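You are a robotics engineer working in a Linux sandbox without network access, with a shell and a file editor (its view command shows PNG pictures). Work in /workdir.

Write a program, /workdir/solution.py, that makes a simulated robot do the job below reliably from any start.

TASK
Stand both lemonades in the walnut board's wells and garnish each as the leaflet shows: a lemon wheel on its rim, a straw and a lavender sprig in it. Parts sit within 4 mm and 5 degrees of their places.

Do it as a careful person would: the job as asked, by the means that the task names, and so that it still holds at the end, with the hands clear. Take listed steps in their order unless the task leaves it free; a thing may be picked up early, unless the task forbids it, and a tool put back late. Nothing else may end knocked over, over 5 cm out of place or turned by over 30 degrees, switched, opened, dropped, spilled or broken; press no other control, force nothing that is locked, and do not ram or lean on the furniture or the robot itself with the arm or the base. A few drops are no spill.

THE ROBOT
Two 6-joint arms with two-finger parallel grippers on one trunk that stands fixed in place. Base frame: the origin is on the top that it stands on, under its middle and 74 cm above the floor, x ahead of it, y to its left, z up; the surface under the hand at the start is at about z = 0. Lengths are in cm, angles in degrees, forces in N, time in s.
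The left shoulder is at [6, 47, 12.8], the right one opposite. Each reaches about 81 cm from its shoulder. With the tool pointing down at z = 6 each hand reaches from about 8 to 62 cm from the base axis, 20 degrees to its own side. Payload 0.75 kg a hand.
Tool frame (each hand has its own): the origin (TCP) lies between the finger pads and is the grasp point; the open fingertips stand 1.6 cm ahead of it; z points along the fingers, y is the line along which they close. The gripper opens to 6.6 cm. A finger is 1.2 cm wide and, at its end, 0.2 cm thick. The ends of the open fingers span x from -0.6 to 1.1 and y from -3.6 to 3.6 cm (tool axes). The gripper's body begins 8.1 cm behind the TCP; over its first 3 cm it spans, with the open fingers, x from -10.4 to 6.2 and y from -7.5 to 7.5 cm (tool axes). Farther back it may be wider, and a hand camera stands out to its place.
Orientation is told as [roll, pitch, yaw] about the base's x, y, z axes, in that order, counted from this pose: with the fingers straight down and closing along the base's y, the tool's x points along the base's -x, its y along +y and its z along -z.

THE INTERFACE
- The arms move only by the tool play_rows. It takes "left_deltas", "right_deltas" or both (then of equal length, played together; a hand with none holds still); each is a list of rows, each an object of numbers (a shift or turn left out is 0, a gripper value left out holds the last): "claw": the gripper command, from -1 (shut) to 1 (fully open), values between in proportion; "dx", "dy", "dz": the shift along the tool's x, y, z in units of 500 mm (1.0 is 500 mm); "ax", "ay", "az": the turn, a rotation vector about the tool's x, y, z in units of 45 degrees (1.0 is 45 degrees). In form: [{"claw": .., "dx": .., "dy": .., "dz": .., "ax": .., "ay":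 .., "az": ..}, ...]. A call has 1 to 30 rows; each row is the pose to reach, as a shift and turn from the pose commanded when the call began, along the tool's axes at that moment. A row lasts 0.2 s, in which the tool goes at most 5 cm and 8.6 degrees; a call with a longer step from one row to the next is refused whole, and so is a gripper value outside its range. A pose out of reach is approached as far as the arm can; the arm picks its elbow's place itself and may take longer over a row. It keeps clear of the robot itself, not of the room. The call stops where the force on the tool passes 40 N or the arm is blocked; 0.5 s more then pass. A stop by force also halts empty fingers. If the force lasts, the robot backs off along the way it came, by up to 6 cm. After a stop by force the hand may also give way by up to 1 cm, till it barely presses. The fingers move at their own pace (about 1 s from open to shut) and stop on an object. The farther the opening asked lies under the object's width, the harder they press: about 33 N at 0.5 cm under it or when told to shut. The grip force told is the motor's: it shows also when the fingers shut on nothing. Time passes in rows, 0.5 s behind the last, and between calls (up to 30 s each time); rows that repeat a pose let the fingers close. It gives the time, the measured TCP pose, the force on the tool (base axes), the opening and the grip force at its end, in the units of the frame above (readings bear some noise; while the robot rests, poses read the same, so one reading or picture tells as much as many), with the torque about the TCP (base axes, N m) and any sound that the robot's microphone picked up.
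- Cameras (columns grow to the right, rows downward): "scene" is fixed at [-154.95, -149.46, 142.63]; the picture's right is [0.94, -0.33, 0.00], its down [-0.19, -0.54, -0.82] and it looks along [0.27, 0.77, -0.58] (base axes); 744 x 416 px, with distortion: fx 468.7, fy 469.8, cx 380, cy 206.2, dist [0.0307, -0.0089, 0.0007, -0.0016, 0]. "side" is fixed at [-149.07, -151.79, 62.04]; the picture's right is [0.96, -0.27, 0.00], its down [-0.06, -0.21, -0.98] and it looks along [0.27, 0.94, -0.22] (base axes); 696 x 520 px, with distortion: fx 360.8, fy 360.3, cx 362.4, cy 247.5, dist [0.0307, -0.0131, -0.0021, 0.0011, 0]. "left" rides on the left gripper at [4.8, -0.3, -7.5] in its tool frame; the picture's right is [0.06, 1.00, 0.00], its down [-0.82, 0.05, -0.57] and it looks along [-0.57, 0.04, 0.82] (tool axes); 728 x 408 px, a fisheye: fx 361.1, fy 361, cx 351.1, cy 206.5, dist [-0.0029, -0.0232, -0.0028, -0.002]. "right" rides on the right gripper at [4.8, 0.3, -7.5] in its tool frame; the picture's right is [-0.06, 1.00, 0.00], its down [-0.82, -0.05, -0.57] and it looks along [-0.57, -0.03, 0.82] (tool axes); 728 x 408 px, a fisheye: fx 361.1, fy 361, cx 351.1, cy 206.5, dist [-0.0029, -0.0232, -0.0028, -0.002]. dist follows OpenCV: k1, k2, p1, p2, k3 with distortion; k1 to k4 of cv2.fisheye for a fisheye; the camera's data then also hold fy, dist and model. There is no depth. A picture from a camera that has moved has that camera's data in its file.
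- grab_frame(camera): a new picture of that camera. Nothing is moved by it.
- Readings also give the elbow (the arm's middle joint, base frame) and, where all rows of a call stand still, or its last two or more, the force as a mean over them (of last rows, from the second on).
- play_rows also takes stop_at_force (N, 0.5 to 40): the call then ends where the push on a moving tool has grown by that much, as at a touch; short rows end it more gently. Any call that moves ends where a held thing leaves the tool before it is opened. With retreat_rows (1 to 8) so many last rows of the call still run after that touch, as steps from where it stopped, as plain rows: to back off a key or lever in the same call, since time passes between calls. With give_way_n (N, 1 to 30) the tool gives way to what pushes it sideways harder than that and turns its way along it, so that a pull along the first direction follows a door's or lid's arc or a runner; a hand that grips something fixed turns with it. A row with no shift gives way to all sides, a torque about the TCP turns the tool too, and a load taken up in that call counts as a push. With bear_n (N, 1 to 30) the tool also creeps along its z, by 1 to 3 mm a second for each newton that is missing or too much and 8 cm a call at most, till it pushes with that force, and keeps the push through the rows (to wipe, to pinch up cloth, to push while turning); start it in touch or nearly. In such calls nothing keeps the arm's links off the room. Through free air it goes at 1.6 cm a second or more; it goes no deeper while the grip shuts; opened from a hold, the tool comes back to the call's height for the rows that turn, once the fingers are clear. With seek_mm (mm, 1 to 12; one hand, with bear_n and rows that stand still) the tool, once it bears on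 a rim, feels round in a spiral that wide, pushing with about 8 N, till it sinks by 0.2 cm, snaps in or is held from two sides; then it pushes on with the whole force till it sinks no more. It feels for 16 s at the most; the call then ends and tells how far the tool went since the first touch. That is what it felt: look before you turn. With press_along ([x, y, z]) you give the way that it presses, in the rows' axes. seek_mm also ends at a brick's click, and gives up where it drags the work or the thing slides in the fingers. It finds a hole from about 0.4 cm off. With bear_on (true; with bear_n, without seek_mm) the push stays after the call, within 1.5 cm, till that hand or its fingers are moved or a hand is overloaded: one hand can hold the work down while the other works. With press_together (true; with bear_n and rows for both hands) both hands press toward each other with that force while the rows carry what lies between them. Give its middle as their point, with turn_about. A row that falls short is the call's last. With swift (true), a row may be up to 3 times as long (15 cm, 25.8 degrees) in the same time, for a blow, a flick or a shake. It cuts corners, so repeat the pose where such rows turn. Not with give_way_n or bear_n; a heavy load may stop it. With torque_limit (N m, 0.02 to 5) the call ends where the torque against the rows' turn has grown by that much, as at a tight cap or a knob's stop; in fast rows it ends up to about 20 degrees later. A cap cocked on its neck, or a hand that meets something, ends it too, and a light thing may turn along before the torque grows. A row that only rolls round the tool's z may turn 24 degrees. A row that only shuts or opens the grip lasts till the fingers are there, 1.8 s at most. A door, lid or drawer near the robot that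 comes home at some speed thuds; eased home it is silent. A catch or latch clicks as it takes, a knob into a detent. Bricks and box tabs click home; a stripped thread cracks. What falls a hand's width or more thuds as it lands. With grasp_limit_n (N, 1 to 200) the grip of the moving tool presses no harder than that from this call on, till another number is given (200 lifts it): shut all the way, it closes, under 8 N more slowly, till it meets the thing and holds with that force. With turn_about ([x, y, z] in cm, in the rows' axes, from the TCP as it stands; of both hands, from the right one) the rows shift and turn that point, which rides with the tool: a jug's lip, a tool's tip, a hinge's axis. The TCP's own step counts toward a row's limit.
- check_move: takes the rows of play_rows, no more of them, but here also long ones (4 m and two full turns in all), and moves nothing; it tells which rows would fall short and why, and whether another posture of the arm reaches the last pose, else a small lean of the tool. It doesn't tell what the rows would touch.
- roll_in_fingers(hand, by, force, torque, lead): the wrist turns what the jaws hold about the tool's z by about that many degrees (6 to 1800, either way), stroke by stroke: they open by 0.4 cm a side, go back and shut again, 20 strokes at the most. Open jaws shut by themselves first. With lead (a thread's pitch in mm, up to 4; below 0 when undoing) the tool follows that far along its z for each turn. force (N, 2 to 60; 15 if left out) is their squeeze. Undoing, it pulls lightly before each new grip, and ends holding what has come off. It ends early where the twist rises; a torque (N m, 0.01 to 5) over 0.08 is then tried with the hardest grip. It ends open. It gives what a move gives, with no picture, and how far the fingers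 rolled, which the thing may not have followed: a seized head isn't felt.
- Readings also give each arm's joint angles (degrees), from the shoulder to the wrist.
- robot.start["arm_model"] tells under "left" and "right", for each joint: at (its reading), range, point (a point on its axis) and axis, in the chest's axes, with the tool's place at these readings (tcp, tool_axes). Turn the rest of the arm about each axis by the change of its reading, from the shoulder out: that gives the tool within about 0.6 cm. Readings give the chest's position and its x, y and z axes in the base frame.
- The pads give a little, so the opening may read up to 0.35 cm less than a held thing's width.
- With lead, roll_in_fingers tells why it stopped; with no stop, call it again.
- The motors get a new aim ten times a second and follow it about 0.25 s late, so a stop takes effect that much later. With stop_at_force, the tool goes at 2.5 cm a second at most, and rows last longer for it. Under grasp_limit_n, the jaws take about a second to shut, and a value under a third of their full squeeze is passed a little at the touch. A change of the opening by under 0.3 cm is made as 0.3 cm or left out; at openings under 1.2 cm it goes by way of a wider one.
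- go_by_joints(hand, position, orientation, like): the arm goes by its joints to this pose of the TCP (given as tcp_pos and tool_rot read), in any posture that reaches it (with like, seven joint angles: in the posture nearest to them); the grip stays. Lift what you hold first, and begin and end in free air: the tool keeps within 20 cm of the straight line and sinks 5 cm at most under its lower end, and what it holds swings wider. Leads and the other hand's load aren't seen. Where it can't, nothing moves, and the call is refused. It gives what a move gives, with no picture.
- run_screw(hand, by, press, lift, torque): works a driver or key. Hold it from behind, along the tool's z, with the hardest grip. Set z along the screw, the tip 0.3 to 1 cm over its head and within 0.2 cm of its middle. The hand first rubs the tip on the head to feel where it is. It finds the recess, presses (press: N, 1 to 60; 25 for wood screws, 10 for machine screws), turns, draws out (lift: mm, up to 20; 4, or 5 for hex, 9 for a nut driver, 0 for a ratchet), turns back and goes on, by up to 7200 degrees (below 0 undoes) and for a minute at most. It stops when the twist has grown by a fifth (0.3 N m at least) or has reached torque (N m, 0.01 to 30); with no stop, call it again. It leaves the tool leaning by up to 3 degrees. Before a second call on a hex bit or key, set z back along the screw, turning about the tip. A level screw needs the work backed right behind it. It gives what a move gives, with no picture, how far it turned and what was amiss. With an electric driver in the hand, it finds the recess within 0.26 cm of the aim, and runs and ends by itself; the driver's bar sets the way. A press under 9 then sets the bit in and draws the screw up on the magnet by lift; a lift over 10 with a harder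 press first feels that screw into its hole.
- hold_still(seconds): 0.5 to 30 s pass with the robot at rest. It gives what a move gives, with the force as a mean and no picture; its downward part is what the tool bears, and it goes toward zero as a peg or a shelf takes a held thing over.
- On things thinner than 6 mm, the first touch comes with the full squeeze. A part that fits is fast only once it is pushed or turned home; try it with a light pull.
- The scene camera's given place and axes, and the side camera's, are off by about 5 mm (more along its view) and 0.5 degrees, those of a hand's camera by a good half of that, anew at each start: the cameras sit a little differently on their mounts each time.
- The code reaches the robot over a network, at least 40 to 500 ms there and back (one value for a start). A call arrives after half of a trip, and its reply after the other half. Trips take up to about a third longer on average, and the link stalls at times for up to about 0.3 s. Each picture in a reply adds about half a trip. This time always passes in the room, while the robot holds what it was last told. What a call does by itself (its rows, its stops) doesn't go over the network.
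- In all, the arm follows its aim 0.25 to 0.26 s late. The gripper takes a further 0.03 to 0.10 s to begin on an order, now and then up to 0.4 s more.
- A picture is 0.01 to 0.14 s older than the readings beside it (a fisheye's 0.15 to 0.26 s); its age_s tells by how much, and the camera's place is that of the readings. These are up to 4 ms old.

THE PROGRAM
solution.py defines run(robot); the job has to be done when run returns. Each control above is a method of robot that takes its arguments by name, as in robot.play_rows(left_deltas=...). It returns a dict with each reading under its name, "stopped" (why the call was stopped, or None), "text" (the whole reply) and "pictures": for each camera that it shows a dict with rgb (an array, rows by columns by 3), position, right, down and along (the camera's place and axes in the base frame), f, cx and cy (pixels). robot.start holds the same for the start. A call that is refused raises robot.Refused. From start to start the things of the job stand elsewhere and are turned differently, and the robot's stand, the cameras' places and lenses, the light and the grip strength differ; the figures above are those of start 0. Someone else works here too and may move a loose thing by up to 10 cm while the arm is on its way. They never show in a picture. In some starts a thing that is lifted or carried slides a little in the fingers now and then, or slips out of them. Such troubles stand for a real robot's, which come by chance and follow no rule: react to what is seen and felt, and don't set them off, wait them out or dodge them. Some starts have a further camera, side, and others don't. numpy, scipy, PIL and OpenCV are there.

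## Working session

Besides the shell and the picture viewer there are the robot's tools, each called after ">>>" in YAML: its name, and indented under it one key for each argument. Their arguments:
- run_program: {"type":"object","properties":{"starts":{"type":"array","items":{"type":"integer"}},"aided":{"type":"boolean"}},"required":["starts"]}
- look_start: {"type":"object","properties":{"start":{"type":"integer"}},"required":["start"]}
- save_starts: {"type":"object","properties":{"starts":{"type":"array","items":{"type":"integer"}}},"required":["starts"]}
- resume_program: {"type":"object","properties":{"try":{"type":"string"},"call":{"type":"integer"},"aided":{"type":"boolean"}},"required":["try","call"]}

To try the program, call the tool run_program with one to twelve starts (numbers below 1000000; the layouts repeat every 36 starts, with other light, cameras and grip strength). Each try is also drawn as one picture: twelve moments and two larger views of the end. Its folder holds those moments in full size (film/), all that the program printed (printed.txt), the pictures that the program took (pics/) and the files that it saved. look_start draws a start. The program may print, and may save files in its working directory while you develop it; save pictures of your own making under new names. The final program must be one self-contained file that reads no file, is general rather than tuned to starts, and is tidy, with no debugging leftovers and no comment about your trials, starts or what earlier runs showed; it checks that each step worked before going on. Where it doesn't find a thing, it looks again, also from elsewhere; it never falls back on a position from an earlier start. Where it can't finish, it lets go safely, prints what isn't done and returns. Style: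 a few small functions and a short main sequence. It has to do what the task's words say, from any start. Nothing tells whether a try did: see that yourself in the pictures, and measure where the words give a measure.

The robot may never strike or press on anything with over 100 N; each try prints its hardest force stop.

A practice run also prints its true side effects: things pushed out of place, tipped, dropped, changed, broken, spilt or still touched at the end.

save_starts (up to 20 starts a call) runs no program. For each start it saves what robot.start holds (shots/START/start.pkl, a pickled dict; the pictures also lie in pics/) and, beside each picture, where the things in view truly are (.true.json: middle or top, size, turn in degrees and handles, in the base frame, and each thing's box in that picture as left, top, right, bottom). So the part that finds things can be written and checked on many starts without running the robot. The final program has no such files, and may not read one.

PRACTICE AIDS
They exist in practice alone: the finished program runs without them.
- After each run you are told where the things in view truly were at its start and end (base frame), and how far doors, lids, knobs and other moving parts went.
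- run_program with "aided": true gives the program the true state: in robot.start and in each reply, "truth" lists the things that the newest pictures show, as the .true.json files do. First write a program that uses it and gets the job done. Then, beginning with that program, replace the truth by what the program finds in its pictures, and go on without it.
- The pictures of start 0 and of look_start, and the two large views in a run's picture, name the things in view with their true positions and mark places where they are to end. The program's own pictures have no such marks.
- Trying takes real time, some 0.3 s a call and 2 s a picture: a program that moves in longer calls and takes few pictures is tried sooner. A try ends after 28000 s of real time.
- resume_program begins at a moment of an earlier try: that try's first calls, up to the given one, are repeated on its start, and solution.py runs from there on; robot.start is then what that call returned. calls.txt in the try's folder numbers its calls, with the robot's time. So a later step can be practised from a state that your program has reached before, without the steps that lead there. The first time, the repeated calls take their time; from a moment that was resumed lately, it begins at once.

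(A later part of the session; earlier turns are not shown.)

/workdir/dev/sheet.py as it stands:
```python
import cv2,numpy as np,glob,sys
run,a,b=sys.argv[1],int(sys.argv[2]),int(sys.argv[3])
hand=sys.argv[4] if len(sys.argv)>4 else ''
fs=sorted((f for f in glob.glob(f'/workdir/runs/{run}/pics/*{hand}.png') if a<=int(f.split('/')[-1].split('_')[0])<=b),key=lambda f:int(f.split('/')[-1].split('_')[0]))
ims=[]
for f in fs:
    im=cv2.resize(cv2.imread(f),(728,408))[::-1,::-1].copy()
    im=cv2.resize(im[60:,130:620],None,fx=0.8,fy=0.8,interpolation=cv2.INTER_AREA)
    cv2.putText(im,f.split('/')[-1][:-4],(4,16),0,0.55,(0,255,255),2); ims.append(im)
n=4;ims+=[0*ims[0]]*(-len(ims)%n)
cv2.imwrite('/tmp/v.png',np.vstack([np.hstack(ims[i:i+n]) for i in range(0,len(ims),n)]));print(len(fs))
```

View /tmp/v.png

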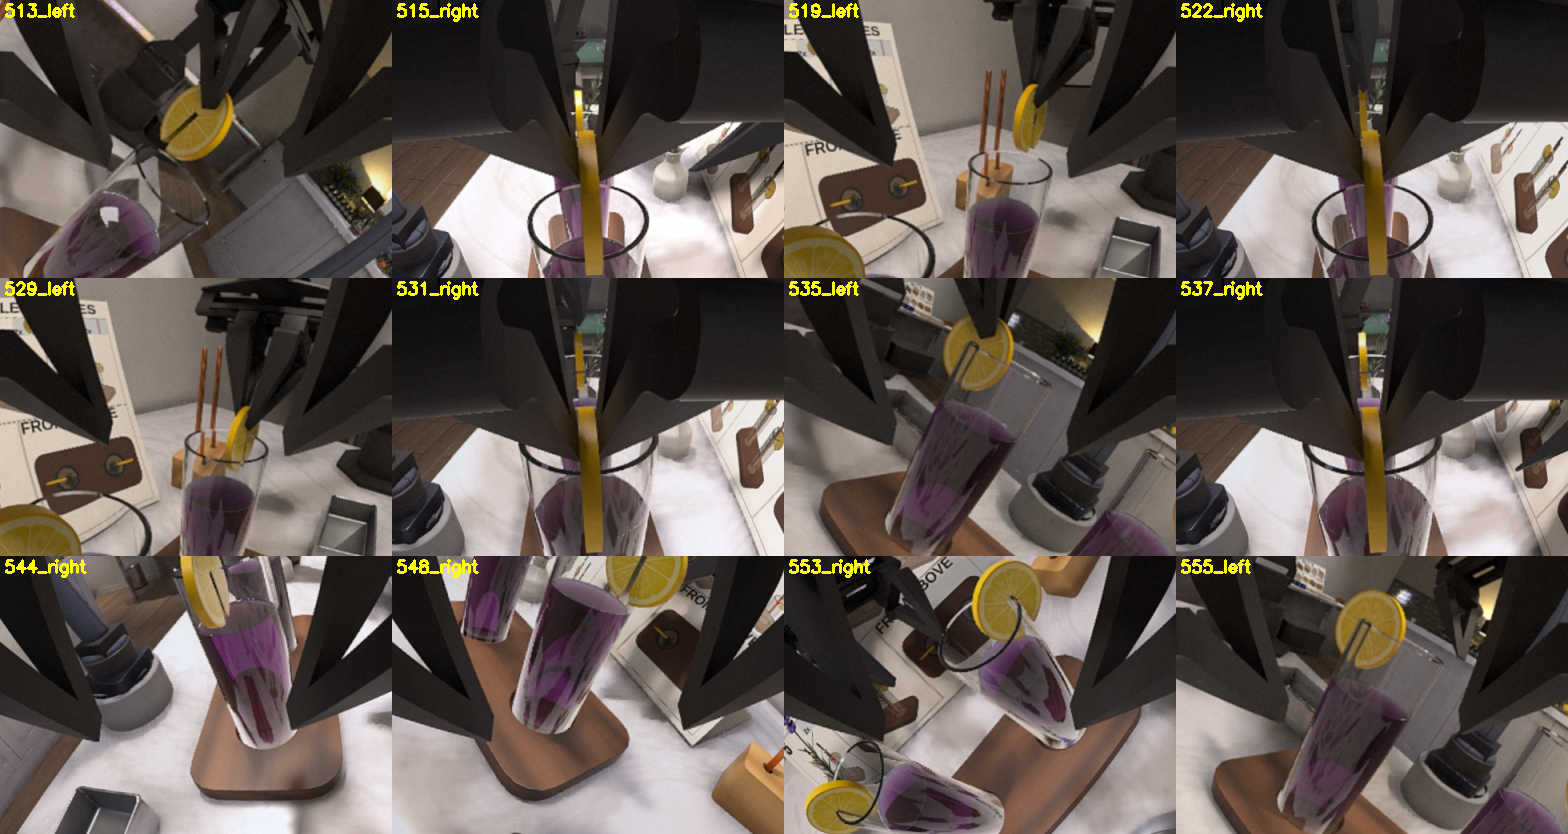

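```bash
cd /workdir; python3 dev/sheet.py 085_start65 855 1060
```

```text
52
```

View /tmp/v.png

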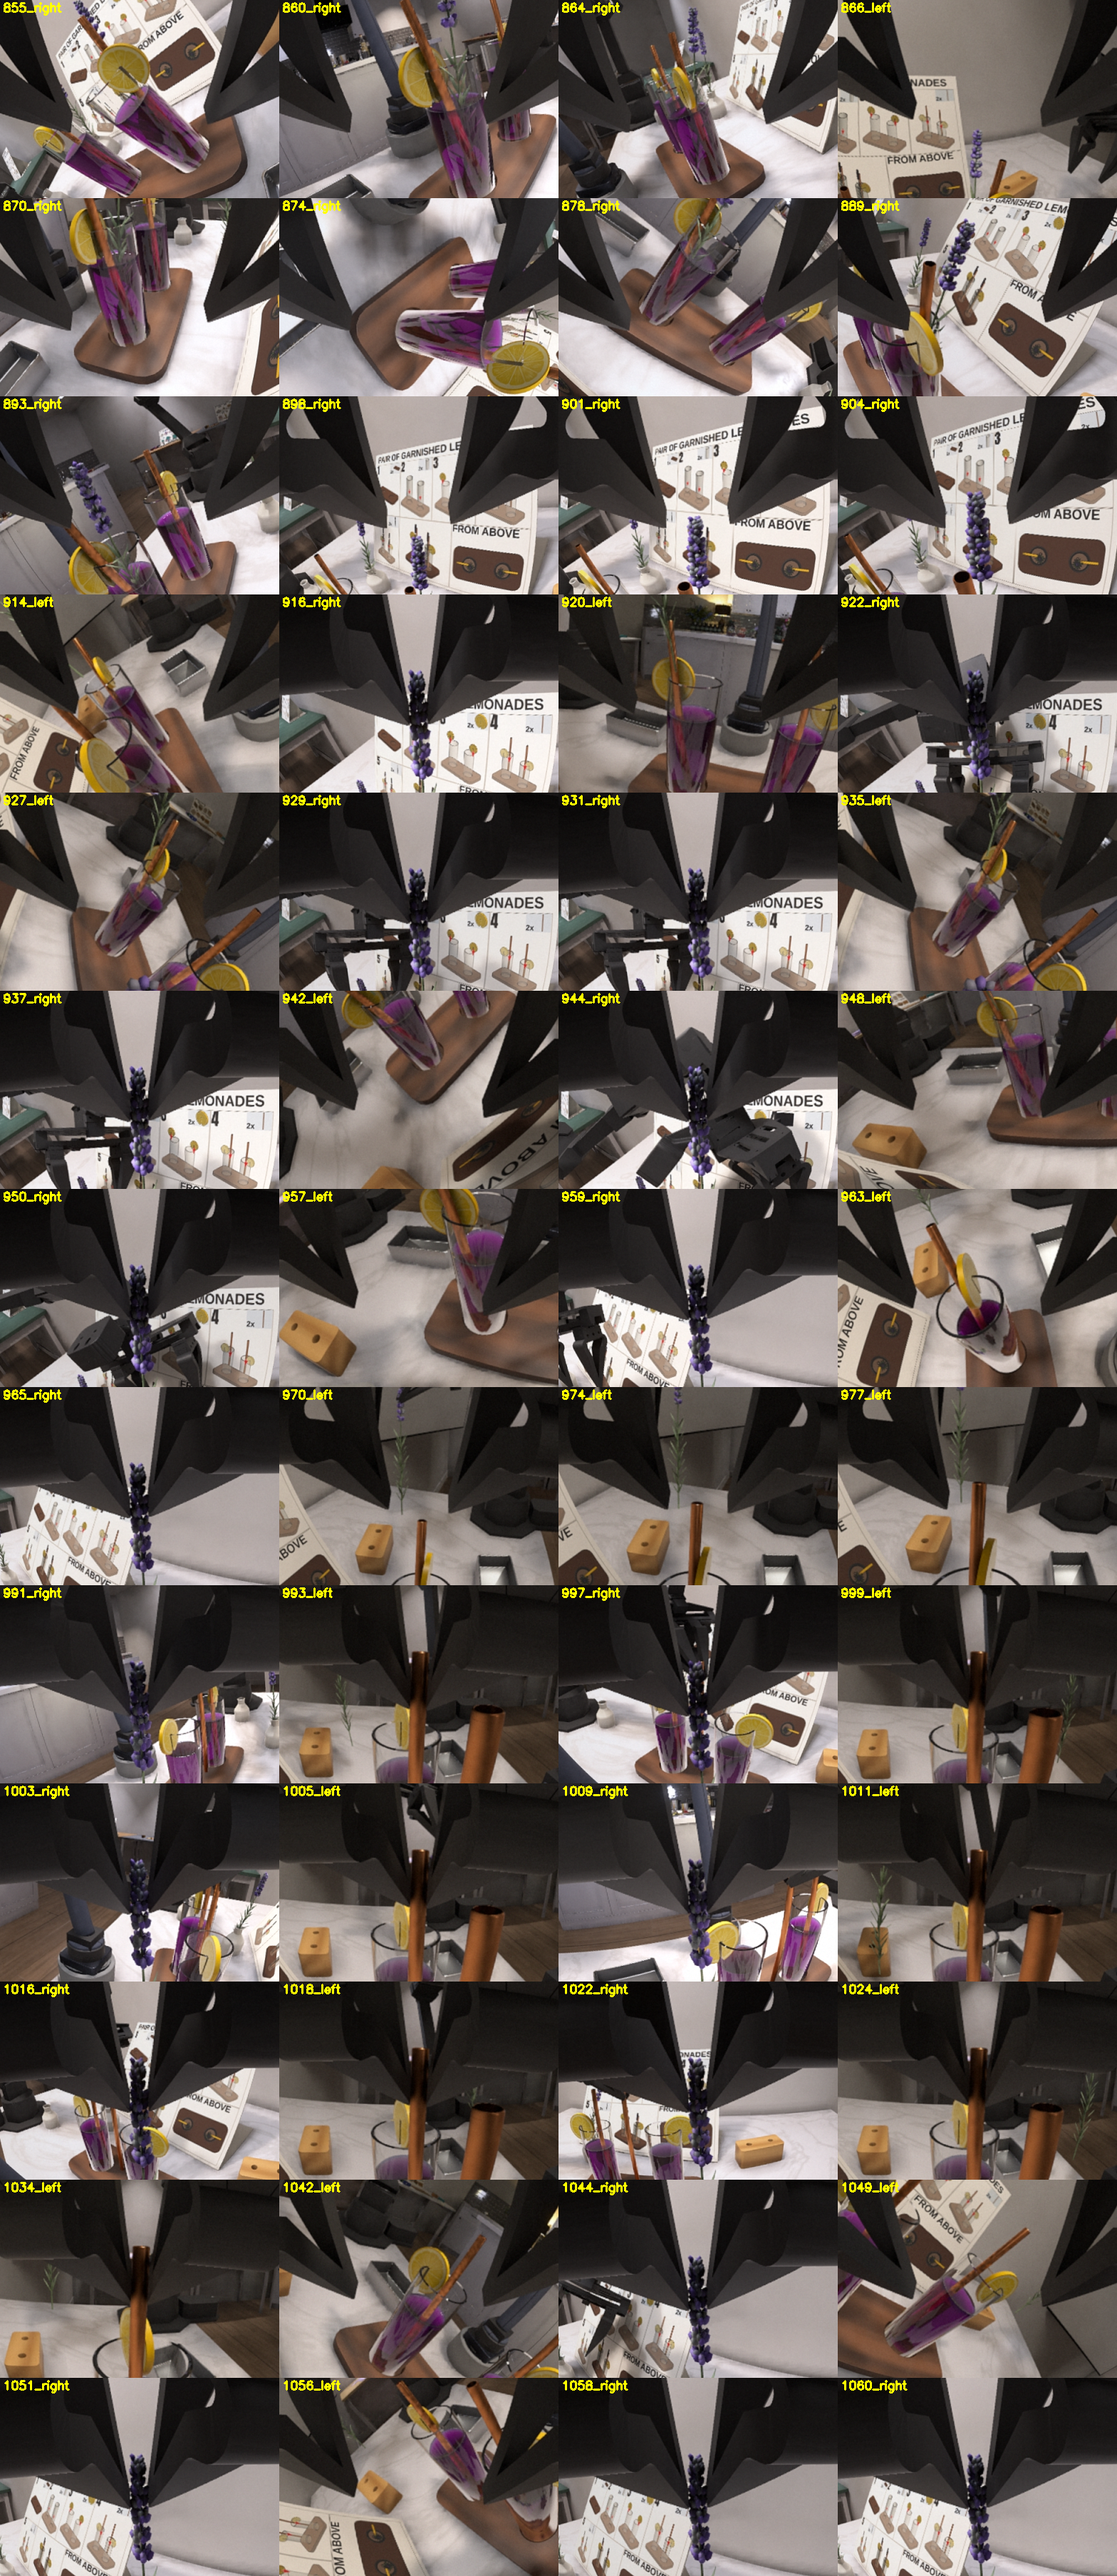

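```bash
cd /workdir; ls; wc -l src/*.py; cat src/g_steps.py src/z_main.py
```

```text
__pycache__
dev
old
pics
runs
shots
solution.py
src
start0
  172 src/a_geom.py
  172 src/b_view.py
  344 src/c_things.py
  210 src/d_arm.py
  137 src/e_plan.py
  198 src/f_cell.py
  362 src/g_steps.py
   86 src/z_main.py
 1681 total


# ---------------------------------------------------------------- measuring from near by

WATCHING = spread(0.35, 0.6)  # a view that the things in it correct
FAR = 1.5, 0.8, 0.4, 0.15, 0.08  # reaches for a thing that may be well off its pose


def look_at(cell, arm, things, count=2, keep_off=()):
    """Pictures of some things, from near by and from directions that differ; the newest first.

    Each has as its companion a picture by the other hand.
    """
    marks = [thing.place(thing.marks()) for thing in things]
    obstacles = cell.obstacles(arm) + list(keep_off)
    poses, eyes, seen = vantages(arm, np.vstack(marks), (16, 36), obstacles, cell.screens(arm))
    shares = [part.mean(1) + 0.03 for part in np.split(seen, np.cumsum([len(points) for points in marks])[:-1], 1)]
    sights = eyes - np.vstack(marks).mean(0)
    worth = np.prod(shares, 0) / np.linalg.norm(sights, axis=1) / (1 + ((angle_between(sights, Z) - 62) / 30) ** 2)
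    level = unit(sights * [1, 1, 0])
    apart = np.abs(np.cross(level[:, None], level)[..., 2])
    gain, chosen, views = np.max(worth * apart / (150 + effort(poses[:, None], poses)), 1), [], []
    for _ in range(count):
        chosen.append(travel_to_best(arm, poses, worth * gain / (150 + effort(arm.pose, poses)), obstacles))
        gain = apart[chosen].min(0)
        views.insert(0, arm.look())
        if cell.other(arm).held:
            views[0].companion = cell.other(arm).look()
    return views


def sight(views, thing, prior):
    """Measure a thing as the newest view has it, which comes first."""
    fit = measure(views, [thing], [FIXED] + [STRAY] * (len(views) - 1) + [prior], FAR)
    if quality(fit) < 0.17 or quality(fit, views=0) < 0.12:
        raise Missing(f"the {thing.NAME} is not where it was")
    return fit.things[0]


def compare(cell, well, views, guesses):
    """Measure a thing, from the best of some guesses, together with the board and what else is in place at a well."""
    keys = [key for key in cell.sound(*KINDS) if key[1] == well]
    others, watching, prior = [cell.board] + [cell.placed[key] for key in keys], [WATCHING] * len(views), guesses[0].LOOSE
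    spreads = [FIXED] + [spread((0.2, 0.2, 0.05), 1.0 * (kind is Wheel)) for kind, _ in keys]
    if len(guesses) > 1:
        near = measure(views, others, watching + spreads).views
        fits = [measure(near, [guess], [FIXED] * len(views) + [prior], (1.2, 0.6, 0.3, 0.15)) for guess in guesses]
        guesses = max(fits, key=quality).things
    fits = [measure(views, guesses + others, watching + [prior] + spreads, reaches) for reaches in (FAR, FAR[2:])]
    fit = max(fits, key=lambda fit: fit.hits.sum())
    if quality(fit, 1) < 0.1 and quality(fit, min(len(others), 2)) < 0.15:
        raise Missing("the board is not where it was")
    if quality(fit) < 0.14:
        raise Trouble(f"the {guesses[0].NAME} is not clearly seen at its place")
    cell.placed.update((key, thing) for key, thing in zip(keys, fit.things[2:]) if key[0] is not Wheel)
    return fit.things[0]


def drift(held, height, before, after):
    """How far a stick has moved at some height, across the fingers and along itself, between two pictures by that hand."""
    cells = grid((-1.5, -2), (1.5, 2), 0.01)
    points = held.place(height * Z) + cells[..., :1] * Y + cells[..., 1:] * held.R[:, 2]
    old, new = (view.at(held.HUE, view.pixels(view.tool[0] + points @ view.tool[1].T)) for view in (before, after))
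    match = cv2.matchTemplate(np.float32(new), np.float32(old[40:-40, 80:-80]), cv2.TM_CCOEFF_NORMED)
    return (np.array(np.unravel_index(np.argmax(match), match.shape)) - (40, 80)) / 100


def slide(held, before, after):
    """How far a held stick has slid along itself."""
    top, low = (drift(held, height, before, after) for height in (held.LENGTH - 1, held.GRIP - 3.5))
    if max(abs(top[0]), abs(low[0])) > 0.08:
        raise Trouble(f"the {held.NAME} has turned in the fingers")
    return top[1]


def plumb(cell, views, stick):
    """Measure a stick in the other hand finely. The straws that stand already show what is upright."""
    own, count, straws = views[0].companion, len(views), cell.sound(Straw)
    held = stick.seen_from(*own.tool)
    for view in views:
        then = held.slid(-slide(held, view.companion, own)).carried(*view.companion.tool)
        view.lag = np.r_[then.p - stick.p, turned_by(then.R @ stick.R.T)]
    spreads = [spread(0.2, 1)] + [spread((0.2, 0.2, 0.1), 0)] * len(straws)
    things = [stick.bare(), *straws.values(), cell.board]
    fit = measure(views, things, [WATCHING] * count + spreads + [FIXED], (0.6, 0.4, 0.25, 0.12))
    fit = measure(fit.views, fit.things[:-1], [spread(0.1, 0.3)] * count + spreads, (0.3, 0.15, 0.08, 0.05))
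    if np.sqrt(np.diag(fit.covariance)[6 * count + 3:][:2]).max() > 0.35:
        raise Trouble(f"the {stick.NAME} is not clearly seen beside its glass")
    cell.placed.update(zip(straws, fit.things[1:]))
    return type(stick)(fit.things[0].p, fit.things[0].R)


def in_place(cell, thing, well):
    """Whether a measured thing is in its place. One that passed before the next part came gets the benefit of the doubt."""
    seat, middle = cell.seat(type(thing), well), thing.marks().mean(0)
    angle, doubt = angle_between(thing.R[:, 2], Z), 1
    if isinstance(thing, Wheel):
        angle = np.hypot(angle, wrap(bearing(thing.R[:, 0]) - bearing(seat.R[:, 0]), 0, 180))
        doubt = 1.5 if (Straw, well) in cell.placed else 1
    elif isinstance(thing, Straw) and angle < 2.5:
        doubt = 1.35 if (Sprig, well) in cell.placed else 1
    return max(angle / 4.8, np.linalg.norm((thing.place(middle) - seat.place(middle)) @ seat.R / thing.LEEWAY)) < doubt


def inspect(cell, well):
    """Measure the parts at a well that have no verdict, and give them one; a bad one only after a second look."""
    kinds = [kind for kind in KINDS if (kind, well) in cell.placed and (kind, well) not in cell.verdicts]
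    glass, views = cell.placed[Glass, well], []
    arm = max(cell.arms.values(), key=lambda arm: (not arm.held, np.linalg.norm(arm.tool[0] - glass.p)))
    toppled = [np.array([[*glass.p[:2], 4, 14, 18], [*glass.p[:2], 6.5, 18, 25]])] if (Straw, well) in cell.placed else []
    for _ in range(2):
        things = [cell.board if Glass in kinds else glass] + [cell.placed[kind, well] for kind in kinds]
        views = look_at(cell, arm, things, 3, toppled) + (views or [cell.other(arm).look()])
        for kind, thing in zip(kinds, things[1:]):
            thing = cell.placed[kind, well] = compare(cell, well, views, [thing] + thing.slumped(glass))
            cell.verdicts[kind, well] = in_place(cell, thing, well)
            if cell.verdicts[kind, well] and kind is not Wheel:
                seat, middle = cell.seat(kind, well), thing.marks().mean(0)
                cell.placed[kind, well] = kind(seat.p + (thing.place(middle) - seat.place(middle)) * [1, 1, 0], seat.R)
        kinds = [kind for kind in kinds if not cell.verdicts[kind, well]]
        if not kinds:
            return
    print(*(f"{name_of(kind, well)} is not in its place" for kind in kinds), sep="\n")


# ---------------------------------------------------------------- taking and setting things

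PINCH = np.array([0.35, 0, 1.05])  # where the fingers hold a thing, in tool axes


def hand_pose(arm, held, p, R):
    """The tool's pose at which a held thing has its grip point at p and the axes R."""
    axes = R @ held.R.T
    return pose_of(arm.hand, p - axes @ held.p, axes)


def stances(arm, held, thing, spins, way, obstacles, whim, costs=0):
    """From which sides the open hand can have hold of a thing, also at some shifts from there. A whim varies the choice.

    Gives a few that differ, the best first: how badly each goes, and the thing turned to suit.
    How near the hand may come to the first obstacle, the robot's own body, is left to the robot.
    """
    R = thing.R @ about(Z, spins)
    poses = hand_pose(arm, held, thing.p, R)
    sweep = np.array([backed(poses, back) for back in (0, 2, 5, 9)] +
                     [shifted(poses, by * [1, 1, share]) for by in way for share in (0.3, 0.6, 1)])
    clear, room = clearance(arm, sweep, obstacles, thing.WIDE).min(0), joint_room(arm, sweep).min(0)
    cost = costs + np.sum(np.maximum(3 - clear, 0) ** 2, -1) + 0.02 * np.maximum(15 - room, 0) ** 2
    cost += 1e-4 * np.sum(arm.joints(poses)[:, 3::2] ** 2, -1) + min(whim, 2) * RANDOM.random(len(cost))
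    score = (clear[:, 1:].min(-1) > 0) * (room > 1) / (1 + cost)
    best = [int(i) for _, _, i in peaks(score, np.c_[heading(spins)[:, :2], range(len(R))], 3, 0.5)]
    return [(cost[i], type(thing)(thing.p, R[i])) for i in best]


def settings(cell, arm, held, well, obstacles, whim=0):
    """The stances for setting a held thing at a well."""
    seat, way = cell.seat(type(held), well), cell.offset(well, held.STAGES)
    return stances(arm, held, seat, held.SIDES, way, obstacles, whim, held.COSTS)


def grasps_for(cell, arm, thing, well, lift, obstacles):
    """Grasps for both taking a thing and setting it, the best first.

    Each has the thing turned to suit, and the thing in tool axes before (met) and after (held) the pads have righted it.
    """
    kind, grasps = type(thing), []
    way, whim = [lift * thing.R[:, 2]], cell.setbacks[kind, well]
    for pitch in kind.PITCHES:
        held = kind(PINCH, axes_of(np.array([0, 0, 0, 0, pitch, 0.0])).T)
        for (second, _), tilt in product(settings(cell, arm, held, well, obstacles)[:1], kind.TILTS):
            met = kind(PINCH, held.R @ about(X, tilt))
            for first, turned in stances(arm, met, thing, kind.SPINS, way, obstacles, whim, kind.HARMS):
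                cost = first + second + 0.05 * abs(pitch - kind.PITCHES[0]) + 0.15 * abs(tilt)
                grasps.append(SimpleNamespace(cost=cost, turned=turned, met=met, held=held))
    return sorted(grasps, key=lambda grasp: grasp.cost)


def close_in(arm, met, thing, views, prior):
    """Bring the open fingers round a thing, measuring it anew on the way, and grip it."""
    for back in (4.5, 2, 0):
        views = [arm.look()] + views
        thing = sight(views, thing, prior)
        goal = backed(hand_pose(arm, met, thing.p, thing.R), back)
        arm.settle(goal, 0.25 if back else 0.1, tries=4)
        if np.linalg.norm(arm.tool[0] - goal[:3]) > 0.6:
            raise Trouble(f"something keeps the fingers from the {thing.NAME}")
    arm.grip(thing.GAP, thing.GAP, force=thing.FORCE)
    if arm.squeeze < 1.2 or not 0.15 < arm.gap < thing.GAP + 0.95:
        raise Missing(f"the fingers have missed the {thing.NAME}")
    return thing


def take(cell, arm, known, well, lift, prior):
    """Look at a thing, grip it so that it can be set at a well, and lift it."""
    arm.grip(OPEN)
    views = look_at(cell, arm, [known])
    thing = sight(views, known, prior)
    arm.grip(thing.WIDE)
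    grasps, spare = grasps_for(cell, arm, thing, well, lift, cell.obstacles(arm, known)), SIDE[arm.hand] * Y
    poses = [hand_pose(arm, grasp.met, thing.p, grasp.turned.R) for grasp in grasps]
    ways = [[backed(pose, 9), *shifted(np.array([backed(pose, 9), pose, shifted(pose, lift * thing.R[:, 2])]), spare)]
            for pose in poses]
    grasp, start = grasps[travel(arm, ways, cell.obstacles(arm))], arm.pose
    try:
        thing = close_in(arm, grasp.met, grasp.turned, views, prior)
    except Trouble:
        arm.grip(thing.WIDE)
        arm.move(start, step=1)
        raise
    cell.forget(known)
    arm.held, arm.origin = grasp.held, (shifted(arm.pose, lift * thing.R[:, 2]), arm.pose)
    arm.move(arm.origin[0], step=0.6)


def pick(cell, kind, well):
    """Take a thing for a well: the one that is there already, with either hand, else the handiest one in stock."""
    if (kind, well) in cell.placed:
        options = [(arm, cell.placed[kind, well]) for arm in cell.arms.values() if not arm.held]
        lift, prior = kind.STAGES[:, 2].max(), kind.LOOSE
        cell.setbacks[kind, well] += 1
        cell.verdicts.pop((kind, well), None)
        cell.disturb(well)
    else:
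        options = [(cell.arms[kind.HAND], thing) for thing in cell.stock if type(thing) is kind]
        lift, prior = kind.LIFT, kind.SPREAD
    if not options:
        raise Missing(f"no {kind.NAME} is to be seen")
    for arm, _ in options:
        cell.park(cell.other(arm))
    grasps = [grasps_for(cell, arm, thing, well, lift, cell.obstacles(arm, thing)) for arm, thing in options]
    costs = [each[0].cost if each else np.inf for each in grasps]
    take(cell, *options[np.argmin(costs)], well, lift, prior)


def let_go(cell, arm):
    """Open the fingers little by little, and draw them back."""
    thing, arm.held = arm.held.carried(*arm.tool), None
    cell.note(thing)
    arm.grip(*(arm.gap + 0.42 * np.arange(1, 4)), thing.WIDE)
    arm.move(backed(arm.pose, 8), step=0.8)
    arm.grip(OPEN)


def put_back(cell, arm):
    """Return a held thing to where it was taken from."""
    travel(arm, arm.origin[:1], cell.obstacles(arm))
    arm.settle(arm.origin[0])
    arm.move(arm.origin[1], step=0.4)
    let_go(cell, arm)


def watch(cell, arm, well, goal):
    """Measure how a glass or wheel sits in the fingers, against its place, with pictures by both hands."""
    thing = arm.held.carried(*arm.tool)
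    way = np.vstack([np.linspace(arm.pose, goal, 4), [backed(goal, 8)]])
    base = cell.board if isinstance(thing, Glass) else cell.placed[Glass, well]
    views = look_at(cell, cell.other(arm), [thing, base], 2, [as_obstacle(*arm.balls(way, OPEN))])
    guesses = [arm.held.slid(-down).carried(*arm.tool) for down in thing.SLIDES]
    thing = compare(cell, well, views + [views[0].companion], guesses)
    arm.held = thing.seen_from(*arm.tool)
    return thing


def fit_in(cell, arm, well, pose_at):
    """Lower a glass into its well, or a wheel onto its rim, stage by stage."""
    kind = type(arm.held)
    for stage in kind.STAGES[:-1]:
        arm.settle(pose_at(stage))
        watch(cell, arm, well, pose_at(0 * Z))
        arm.settle(pose_at(stage), 0.07)
    arm.settle(pose_at(kind.STAGES[-1]), 0.1, tries=3, step=0.5)
    arm.move(pose_at(kind.DROP * Z), step=0.15)
    if not in_place(cell, watch(cell, arm, well, pose_at(0 * Z)), well):
        raise Trouble(f"the {kind.NAME} did not go into its place")


def risk_of(cell, arm, well):
    """Above 1, the held stick may not stay in its place if it is let go now."""
    stick, seat, ends = arm.held.carried(*arm.tool), cell.seat(type(arm.held), well), np.outer([0, Straw.LENGTH], Z)
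    return stick.risk(*(stick.place(ends) - seat.place(ends) - stick.DROP * Z) @ seat.R)


def track(arm, before):
    """Allow for a slide of the held stick since a picture by that hand. Gives the picture to go by from now on."""
    after = arm.look()
    slid = slide(arm.held, before, after)
    if abs(slid) < 0.05:
        return before
    arm.held = arm.held.slid(slid)
    return after


def stays(arm, across):
    """Ease the fingers off a sprig, and tell whether to leave it so.

    If its head follows one of them, its foot is off the other way. It is then gripped again, unless it has slid
    toward the fingertips, which would wedge it against the straw.
    """
    held, jaws, arm.held = arm.held, arm.tool[1][:, 1], None
    arm.grip(1.35)
    before = arm.look()
    arm.grip(1.75, 1.75)
    after = arm.look()
    moved = drift(held, held.GRIP - 2.2, before, after)[0] + (after.tool[0] - before.tool[0]) @ jaws
    slid = moved / (across @ jaws)
    again = abs(moved) > 0.08 and slid * across @ arm.tool[1][:, 2] < 0.04
    if again:
        arm.grip(held.GAP, held.GAP, force=held.FORCE)
        head, foot = slid * across - moved * jaws, -0.2 * np.sign(slid) * across
        change = np.r_[head, np.degrees(np.cross(Z, head - foot) / held.GRIP)]
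        held = held.carried(*arm.tool).moved(change).seen_from(*arm.tool)
    arm.held = held
    return not again


def stand_in(cell, arm, well, pose_at):
    """Measure a stick beside its glass, where all of it shows. Then hold it just above the glass's bottom."""
    kind, (_, beside, high, over, low) = type(arm.held), arm.held.STAGES
    arm.settle(pose_at(beside), 0.2)
    neighbours = [thing for (_, at), thing in cell.sound(Glass, Straw).items() if at == well]
    views = look_at(cell, cell.other(arm), [arm.held.carried(*arm.tool).bare(), *neighbours], 6)
    before = views[0].companion
    stick = compare(cell, well, views + [before], [arm.held.carried(*arm.tool)])
    arm.held = plumb(cell, views, stick).seen_from(*arm.tool)
    cell.park(cell.other(arm))
    arm.move(pose_at(high), step=1.2)
    arm.settle(pose_at(over), 0.15, tries=3)
    arm.settle(pose_at(low), 0.15, tries=2, step=0.6)
    for tries in range(40):
        goal = pose_at(kind.DROP * Z)
        arm.move(run_up(arm, pose_at(low), goal, cell.obstacles(arm)), goal, step=0.7)
        if risk_of(cell, arm, well) < 1 + tries / 40:
            before = track(arm, before)
            if risk_of(cell, arm, well) < 1.4 + tries / 40:
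                if kind is Straw or stays(arm, cell.seat(kind, well).R[:, 0]):
                    return
                before = track(arm, before)
    raise Trouble(f"the arm does not come to rest with the {kind.NAME} at its place")


def place(cell, arm, well):
    """Bring the held thing to its place and let go of it there; if that goes amiss, lift it clear again."""
    def pose_at(stage, turned=None):
        seat, R = cell.seat(kind, well), (turned or chosen).R
        return hand_pose(arm, arm.held, seat.p + cell.offset(well, stage), swing(R[:, 2], seat.R[:, 2]) @ R)

    kind = type(arm.held)
    cell.park(cell.other(arm))
    obstacles = cell.obstacles(arm)
    sides = settings(cell, arm, arm.held, well, obstacles, cell.setbacks[kind, well])
    _, chosen = sides[travel(arm, [[pose_at(stage, turned) for stage in kind.STAGES] for _, turned in sides], obstacles)]
    clear = pose_at(kind.STAGES[:, 2].max() * Z)[2]
    try:
        (stand_in if issubclass(kind, Stick) else fit_in)(cell, arm, well, pose_at)
    except Slipped:
        raise
    except Trouble:
        cell.disturb(well)
        aside = shifted(arm.pose, cell.offset(well, kind.STAGES[-1]))
        arm.move(aside, np.r_[aside[:2], max(clear, aside[2]), aside[3:]], step=0.6)
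        raise
    let_go(cell, arm)


# ---------------------------------------------------------------- the job

# In the leaflet's order; each arm serves the well that is farther from it first.
PARTS = [(Glass, RIGHT_WELL), (Glass, LEFT_WELL), (Wheel, LEFT_WELL), (Wheel, RIGHT_WELL),
         (Straw, LEFT_WELL), (Straw, RIGHT_WELL), (Sprig, RIGHT_WELL), (Sprig, LEFT_WELL)]
PATIENCE = 9  # setbacks after which a part is left as it is


def advance(cell, kind, well):
    """Take the next step toward having one part in its place. Only a sprig may wait in a hand meanwhile."""
    holder = next((arm for arm in cell.arms.values() if type(arm.held) is kind), None)
    loaded = [arm for arm in cell.arms.values() if arm.held]
    if (kind, well) in cell.placed and (kind, well) not in cell.verdicts:
        inspect(cell, well)
    elif holder and (kind, well) not in cell.placed:
        place(cell, holder, well)
    elif holder or any(type(arm.held) is not Sprig for arm in loaded):
        put_back(cell, holder or next(arm for arm in loaded if type(arm.held) is not Sprig))
    elif kind is Straw and (Sprig, well) in cell.placed and not loaded:
        pick(cell, Sprig, well)
    else:
        pick(cell, kind, well)


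def recover(cell, kind, trouble):
    """Find out how things stand after a step has failed."""
    if isinstance(trouble, Slipped):
        arm, thing = trouble.arm, trouble.thing
        arm.grip(OPEN)
        arm.move(backed(arm.pose, 6), step=0.8)
        if not cell.note(thing):
            search(cell, type(thing))
    elif isinstance(trouble, Missing):
        search(cell, kind)


def open_parts(cell):
    """The parts that are not known to be in place and can still be worked on."""
    return [(kind, well) for kind, well in PARTS if not cell.verdicts.get((kind, well))
            and cell.setbacks[kind, well] < PATIENCE and (kind is Glass or cell.verdicts.get((Glass, well)))]


def attempt(step, *arguments):
    """Take a step; gives what went wrong, if anything did."""
    try:
        step(*arguments)
    except Trouble as trouble:
        print(trouble)
        return trouble


def assemble(cell):
    while open_parts(cell):
        kind, well = open_parts(cell)[0]
        trouble = attempt(advance, cell, kind, well)
        if trouble:
            cell.setbacks[kind, well] += 1
            attempt(recover, cell, kind, trouble)


def review(cell):
    """Check all the garnish and mend what is amiss, until a round has needed no mending."""
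    setbacks = None
    while setbacks != cell.setbacks:
        setbacks = cell.setbacks.copy()
        for kind, well in cell.sound(Wheel, Straw, Sprig):
            cell.disturb(well, [kind])
        assemble(cell)


def run(robot):
    cell = Cell(robot)
    for arm in cell.arms.values():
        attempt(arm.move, shifted(arm.pose, 6 * arm.homeward + (30.5 - arm.pose[2]) * Z))
    if any(attempt(get_ready, cell) is None for _ in range(3)):
        assemble(cell)
        review(cell)
    for arm in cell.arms.values():
        if arm.held:
            attempt(put_back, cell, arm)
        attempt(cell.park, arm)
    for kind, well in PARTS:
        if not cell.verdicts.get((kind, well)):
            print(f"Not done: {name_of(kind, well)} is not seen in its place.")
```

```bash
cd /workdir; cat src/f_cell.py
```

```text
# ---------------------------------------------------------------- the work place

LEFT_WELL, RIGHT_WELL = 0, 1
REGIONS = {"left": ((-14, -12), (46, 48)), "right": ((-14, -48), (48, 12))}  # where each hand's things may stand


def name_of(kind, well):
    return f"the {('left', 'right')[well]} {kind.NAME}"


class Cell:
    """Both arms and all that is known about the things on the table."""

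    def __init__(self, robot):
        self.arms = {hand: Arm(robot, hand) for hand in SIDE}
        self.board, self.stock, self.stands = None, [], []
        self.placed, self.verdicts, self.setbacks = {}, {}, Counter()  # by kind and well

    def other(self, arm):
        return next(other for other in self.arms.values() if other is not arm)

    def screens(self, arm, *ignored):
        """What may stand in the line of sight of an arm's camera."""
        other, things = self.other(arm), [self.board, *self.stock, *self.placed.values()]
        balls = [other.balls(other.pose)] + [thing.balls() for thing in things if thing and thing not in ignored]
        return [MAST, *self.stands, *(as_obstacle(*each) for each in balls)]

    def obstacles(self, arm, *ignored):
        return [ARM_BASES, TABLE, LEAFLET_ZONE, *self.screens(arm, *ignored)]

    def park(self, arm):
        """Take a hand up and to its own side."""
        side = SIDE[arm.hand]
        x, y, yaw, pitch = (27, 25, -40, arm.upright_pitch) if arm.held else (19, 38, -50, 10)
        goals = [np.array([x, y * side, z, yaw * side, pitch, 0.0]) for z in (33, 38)]
        if effort(arm.pose, goals[0]) > 2:
            travel(arm, goals, self.obstacles(arm))

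    def rise(self, arm):
        """Take a hand straight up over all things, as far as that goes."""
        goals = [shifted(arm.pose, max(33 - arm.pose[2], 0) * (Z + share * arm.homeward)) for share in (0, 0.3, 0.6)]
        try:
            travel(arm, [goal for goal in goals if joint_room(arm, goal) > 0], self.obstacles(arm))
        except Trouble:
            self.park(arm)

    def sound(self, *kinds):
        """The parts of some kinds that are known to be in place, by kind and well."""
        return {key: self.placed[key] for key in product(kinds, (LEFT_WELL, RIGHT_WELL)) if self.verdicts.get(key)}

    def disturb(self, well, kinds=(Straw, Sprig)):
        """Work at a glass may have upset its garnish."""
        for kind in kinds:
            self.verdicts.pop((kind, well), None)

    def forget(self, thing):
        self.stock = [other for other in self.stock if other is not thing]
        self.placed = {key: other for key, other in self.placed.items() if other is not thing}

    def note(self, thing):
        """Remember a thing that has left the fingers. Tells if that was at a place of its kind."""
        kind = type(thing)
        for well in (LEFT_WELL, RIGHT_WELL):
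            if (kind, well) not in self.placed and (kind is Glass or (Glass, well) in self.placed):
                seat = self.seat(kind, well)
                off = thing.place(0 * Z) - seat.place(0 * Z)
                if np.hypot(*off[:2]) < 2.5:
                    self.placed[kind, well] = thing if off[2] < 0.5 else thing.moved(np.r_[-off[2] * Z, 0, 0, 0])
                    self.disturb(well)
                    return True
        self.stock.append(thing)
        return False

    def offset(self, well, parts):
        """A shift given as (outward, back, up) at a well."""
        return (np.array(parts) * [np.sign(Board.WELLS[well, 0]), -1, 1]) @ self.board.R.T

    def seat(self, kind, well):
        """A thing of a kind in its place."""
        middle = self.board.place(Board.WELLS[well]) if kind is Glass else self.placed[Glass, well].place(0 * Z)
        foot, R = np.r_[middle[:2], Board.FLOOR] + self.offset(well, kind.SEAT), self.board.R
        if kind is Sprig:
            straw = self.placed[Straw, well] if self.verdicts.get((Straw, well)) else self.seat(Straw, well)
            top, back = straw.place(Straw.LENGTH * Z), self.offset(well, Y)
            foot = foot - max(Sprig.SPAN - (top - foot) @ back, 0) * back
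            reach = top - foot
            R = swing(Z, unit(reach - Sprig.TOUCH * unit(reach * [1, 1, 0]))) @ about(Z, bearing(reach) + 90)
        return kind(foot + kind.GRIP * R[:, 2], R)


def first_sighting(cell, arm):
    """Look for the board from one high place after another."""
    side = SIDE[arm.hand]
    for pose in ([19, 26, 31, -88, -5, 0], [24, 22, 30, -80, -8, 0], [15, 24, 31, -95, -5, 0], [16, 34, 34, -85, 0, 0]):
        travel(arm, [np.array(pose, float) * [1, side, 1, side, 1, 1]], cell.obstacles(arm) + [UNSURVEYED])
        view = arm.look()
        sighting = sight_board(view, spot_board(view))
        if sighting:
            return view, sighting
    raise Trouble("the board is not to be seen")


def calibrate_arm(cell, arm, sightings, count=9):
    """Photograph the board from postures that differ as much as can be, and fit the arm's errors to that."""
    view, sighting = first_sighting(cell, arm)
    views = []
    for _ in range(2 * count):
        views.append(view)
        if sighting:
            sightings.append((arm, view.q, sighting[1]))
            fit_mount(arm, views)
            cell.board = calibrate(list(cell.arms.values()), sightings, cell.board or sighting[0])
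        if sum(owner is arm for owner, _, _ in sightings) >= count:
            return views
        obstacles = cell.obstacles(arm) + [UNSURVEYED]
        poses, _, seen = vantages(arm, cell.board.place(Board.MARKS), (36, 52), obstacles, cell.screens(arm))
        novelty = np.linalg.norm((arm.joints(poses)[:, None] - [v.q for v in views]) * [2, 1.5, 1, 1, 1, 0.4], axis=-1)
        travel_to_best(arm, poses, novelty.min(1) - 0.3 * effort(arm.pose, poses) + 100 * seen.sum(1), obstacles)
        view = arm.look()
        sighting = sight_board(view, [cell.board] + spot_board(view, 1))
    raise Trouble("the board was seen too seldom to calibrate the arm")


def get_ready(cell):
    """Calibrate both arms and find the things."""
    for arm in cell.arms.values():
        cell.park(arm)
    sightings, taken = [], []
    for arm in cell.arms.values():
        taken += [(arm, view) for view in calibrate_arm(cell, arm, sightings)]
        cell.park(arm)
    views = [arm.view_of(view.picture, view.q, view.gap) for arm, view in taken]
    for arm in cell.arms.values():
        survey(cell, arm, views)
        cell.park(arm)


def look_round(cell, arm, views):
    """Take a picture, from above all things, of that part of the arm's side which the views show least."""
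    cells = grid(*REGIONS[arm.hand], 5)[1:-1, 1:-1].reshape(-1, 2)
    points = np.c_[cells, RANDOM.uniform(5, 20, len(cells))]
    count = sum(view.shows(view.pixels(points)) * (np.linalg.norm(points - view.p, axis=1) < 50) for view in views)
    obstacles = cell.obstacles(arm) + [UNSURVEYED]
    poses, eyes, seen = vantages(arm, points, (25, 45), obstacles, [], 8000)
    fresh = np.min([np.linalg.norm(eyes - view.p, axis=1) for view in views] + [np.full(len(eyes), 15)], 0)
    travel_to_best(arm, poses, (seen / (1 + count) ** 2).sum(1) * fresh / (60 + effort(arm.pose, poses)), obstacles)
    return arm.look()


def find_stock(cell, kind, views):
    """The things of a kind that wait to be placed, as far as the views show them; and whether these are all."""
    known = [thing for thing in cell.placed.values() if type(thing) is kind]
    found = []
    for fit in spot(kind, views, *REGIONS[kind.HAND]):
        thing = fit.things[0]
        if quality(fit) > 0.3 and all(np.linalg.norm((thing.p - other.p)[:2]) > 3 for other in known + found):
            found.append(thing)
    return found[:2 - len(known)], len(known + found) >= 2


def survey(cell, arm, views=()):
    """Find the things on an arm's side, with as many new pictures as it takes."""
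    views, kinds = list(views), [kind for kind in KINDS if kind.HAND == arm.hand]
    for count in range(1, 11):
        views.append(look_round(cell, arm, views))
        if count >= 3:
            found, complete = zip(*(find_stock(cell, kind, views) for kind in kinds))
            if all(complete):
                break
    cell.stock = [thing for thing in cell.stock if thing.HAND != arm.hand] + sum(found, [])
    cell.stands += [thing.stand()[None] for thing in sum(found, [])]


def find_board(cell, arm):
    """Seek the board anew; what is in place on it goes along with it."""
    obstacles, old = cell.obstacles(arm) + [UNSURVEYED], cell.board
    poses, eyes, seen = vantages(arm, old.place(1.5 * Board.MARKS), (36, 52), obstacles, cell.screens(arm))
    travel_to_best(arm, poses, 30 * seen.sum(1) - angle_between(eyes - old.p, Z), obstacles)
    view = arm.look()
    fits = [measure([view], [guess], [STRAY, spread((2, 2, 0), (0, 0, 5))], (2, 1.2, 0.6, 0.3, 0.2))
            for guess in [old] + spot_board(view)]
    fit = max(fits, key=quality)
    new = Board(fit.things[0].p, about(Z, wrap(bearing(fit.things[0].R[:, 0]), bearing(old.R[:, 0]), 180)))
    if quality(fit) > 0.35 and np.abs(new.place(Board.WELLS) - old.place(Board.WELLS)).max() > 0.7:
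        cell.board = new
        cell.placed = {key: thing.seen_from(old.p, old.R).carried(new.p, new.R) for key, thing in cell.placed.items()}


def search(cell, kind):
    """Look again for the board, and for the things on the side of some kind if none is in that hand."""
    arm = cell.arms[kind.HAND]
    seeker = cell.other(arm) if arm.held else arm
    cell.rise(seeker)
    find_board(cell, seeker)
    if not arm.held:
        survey(cell, arm)
```

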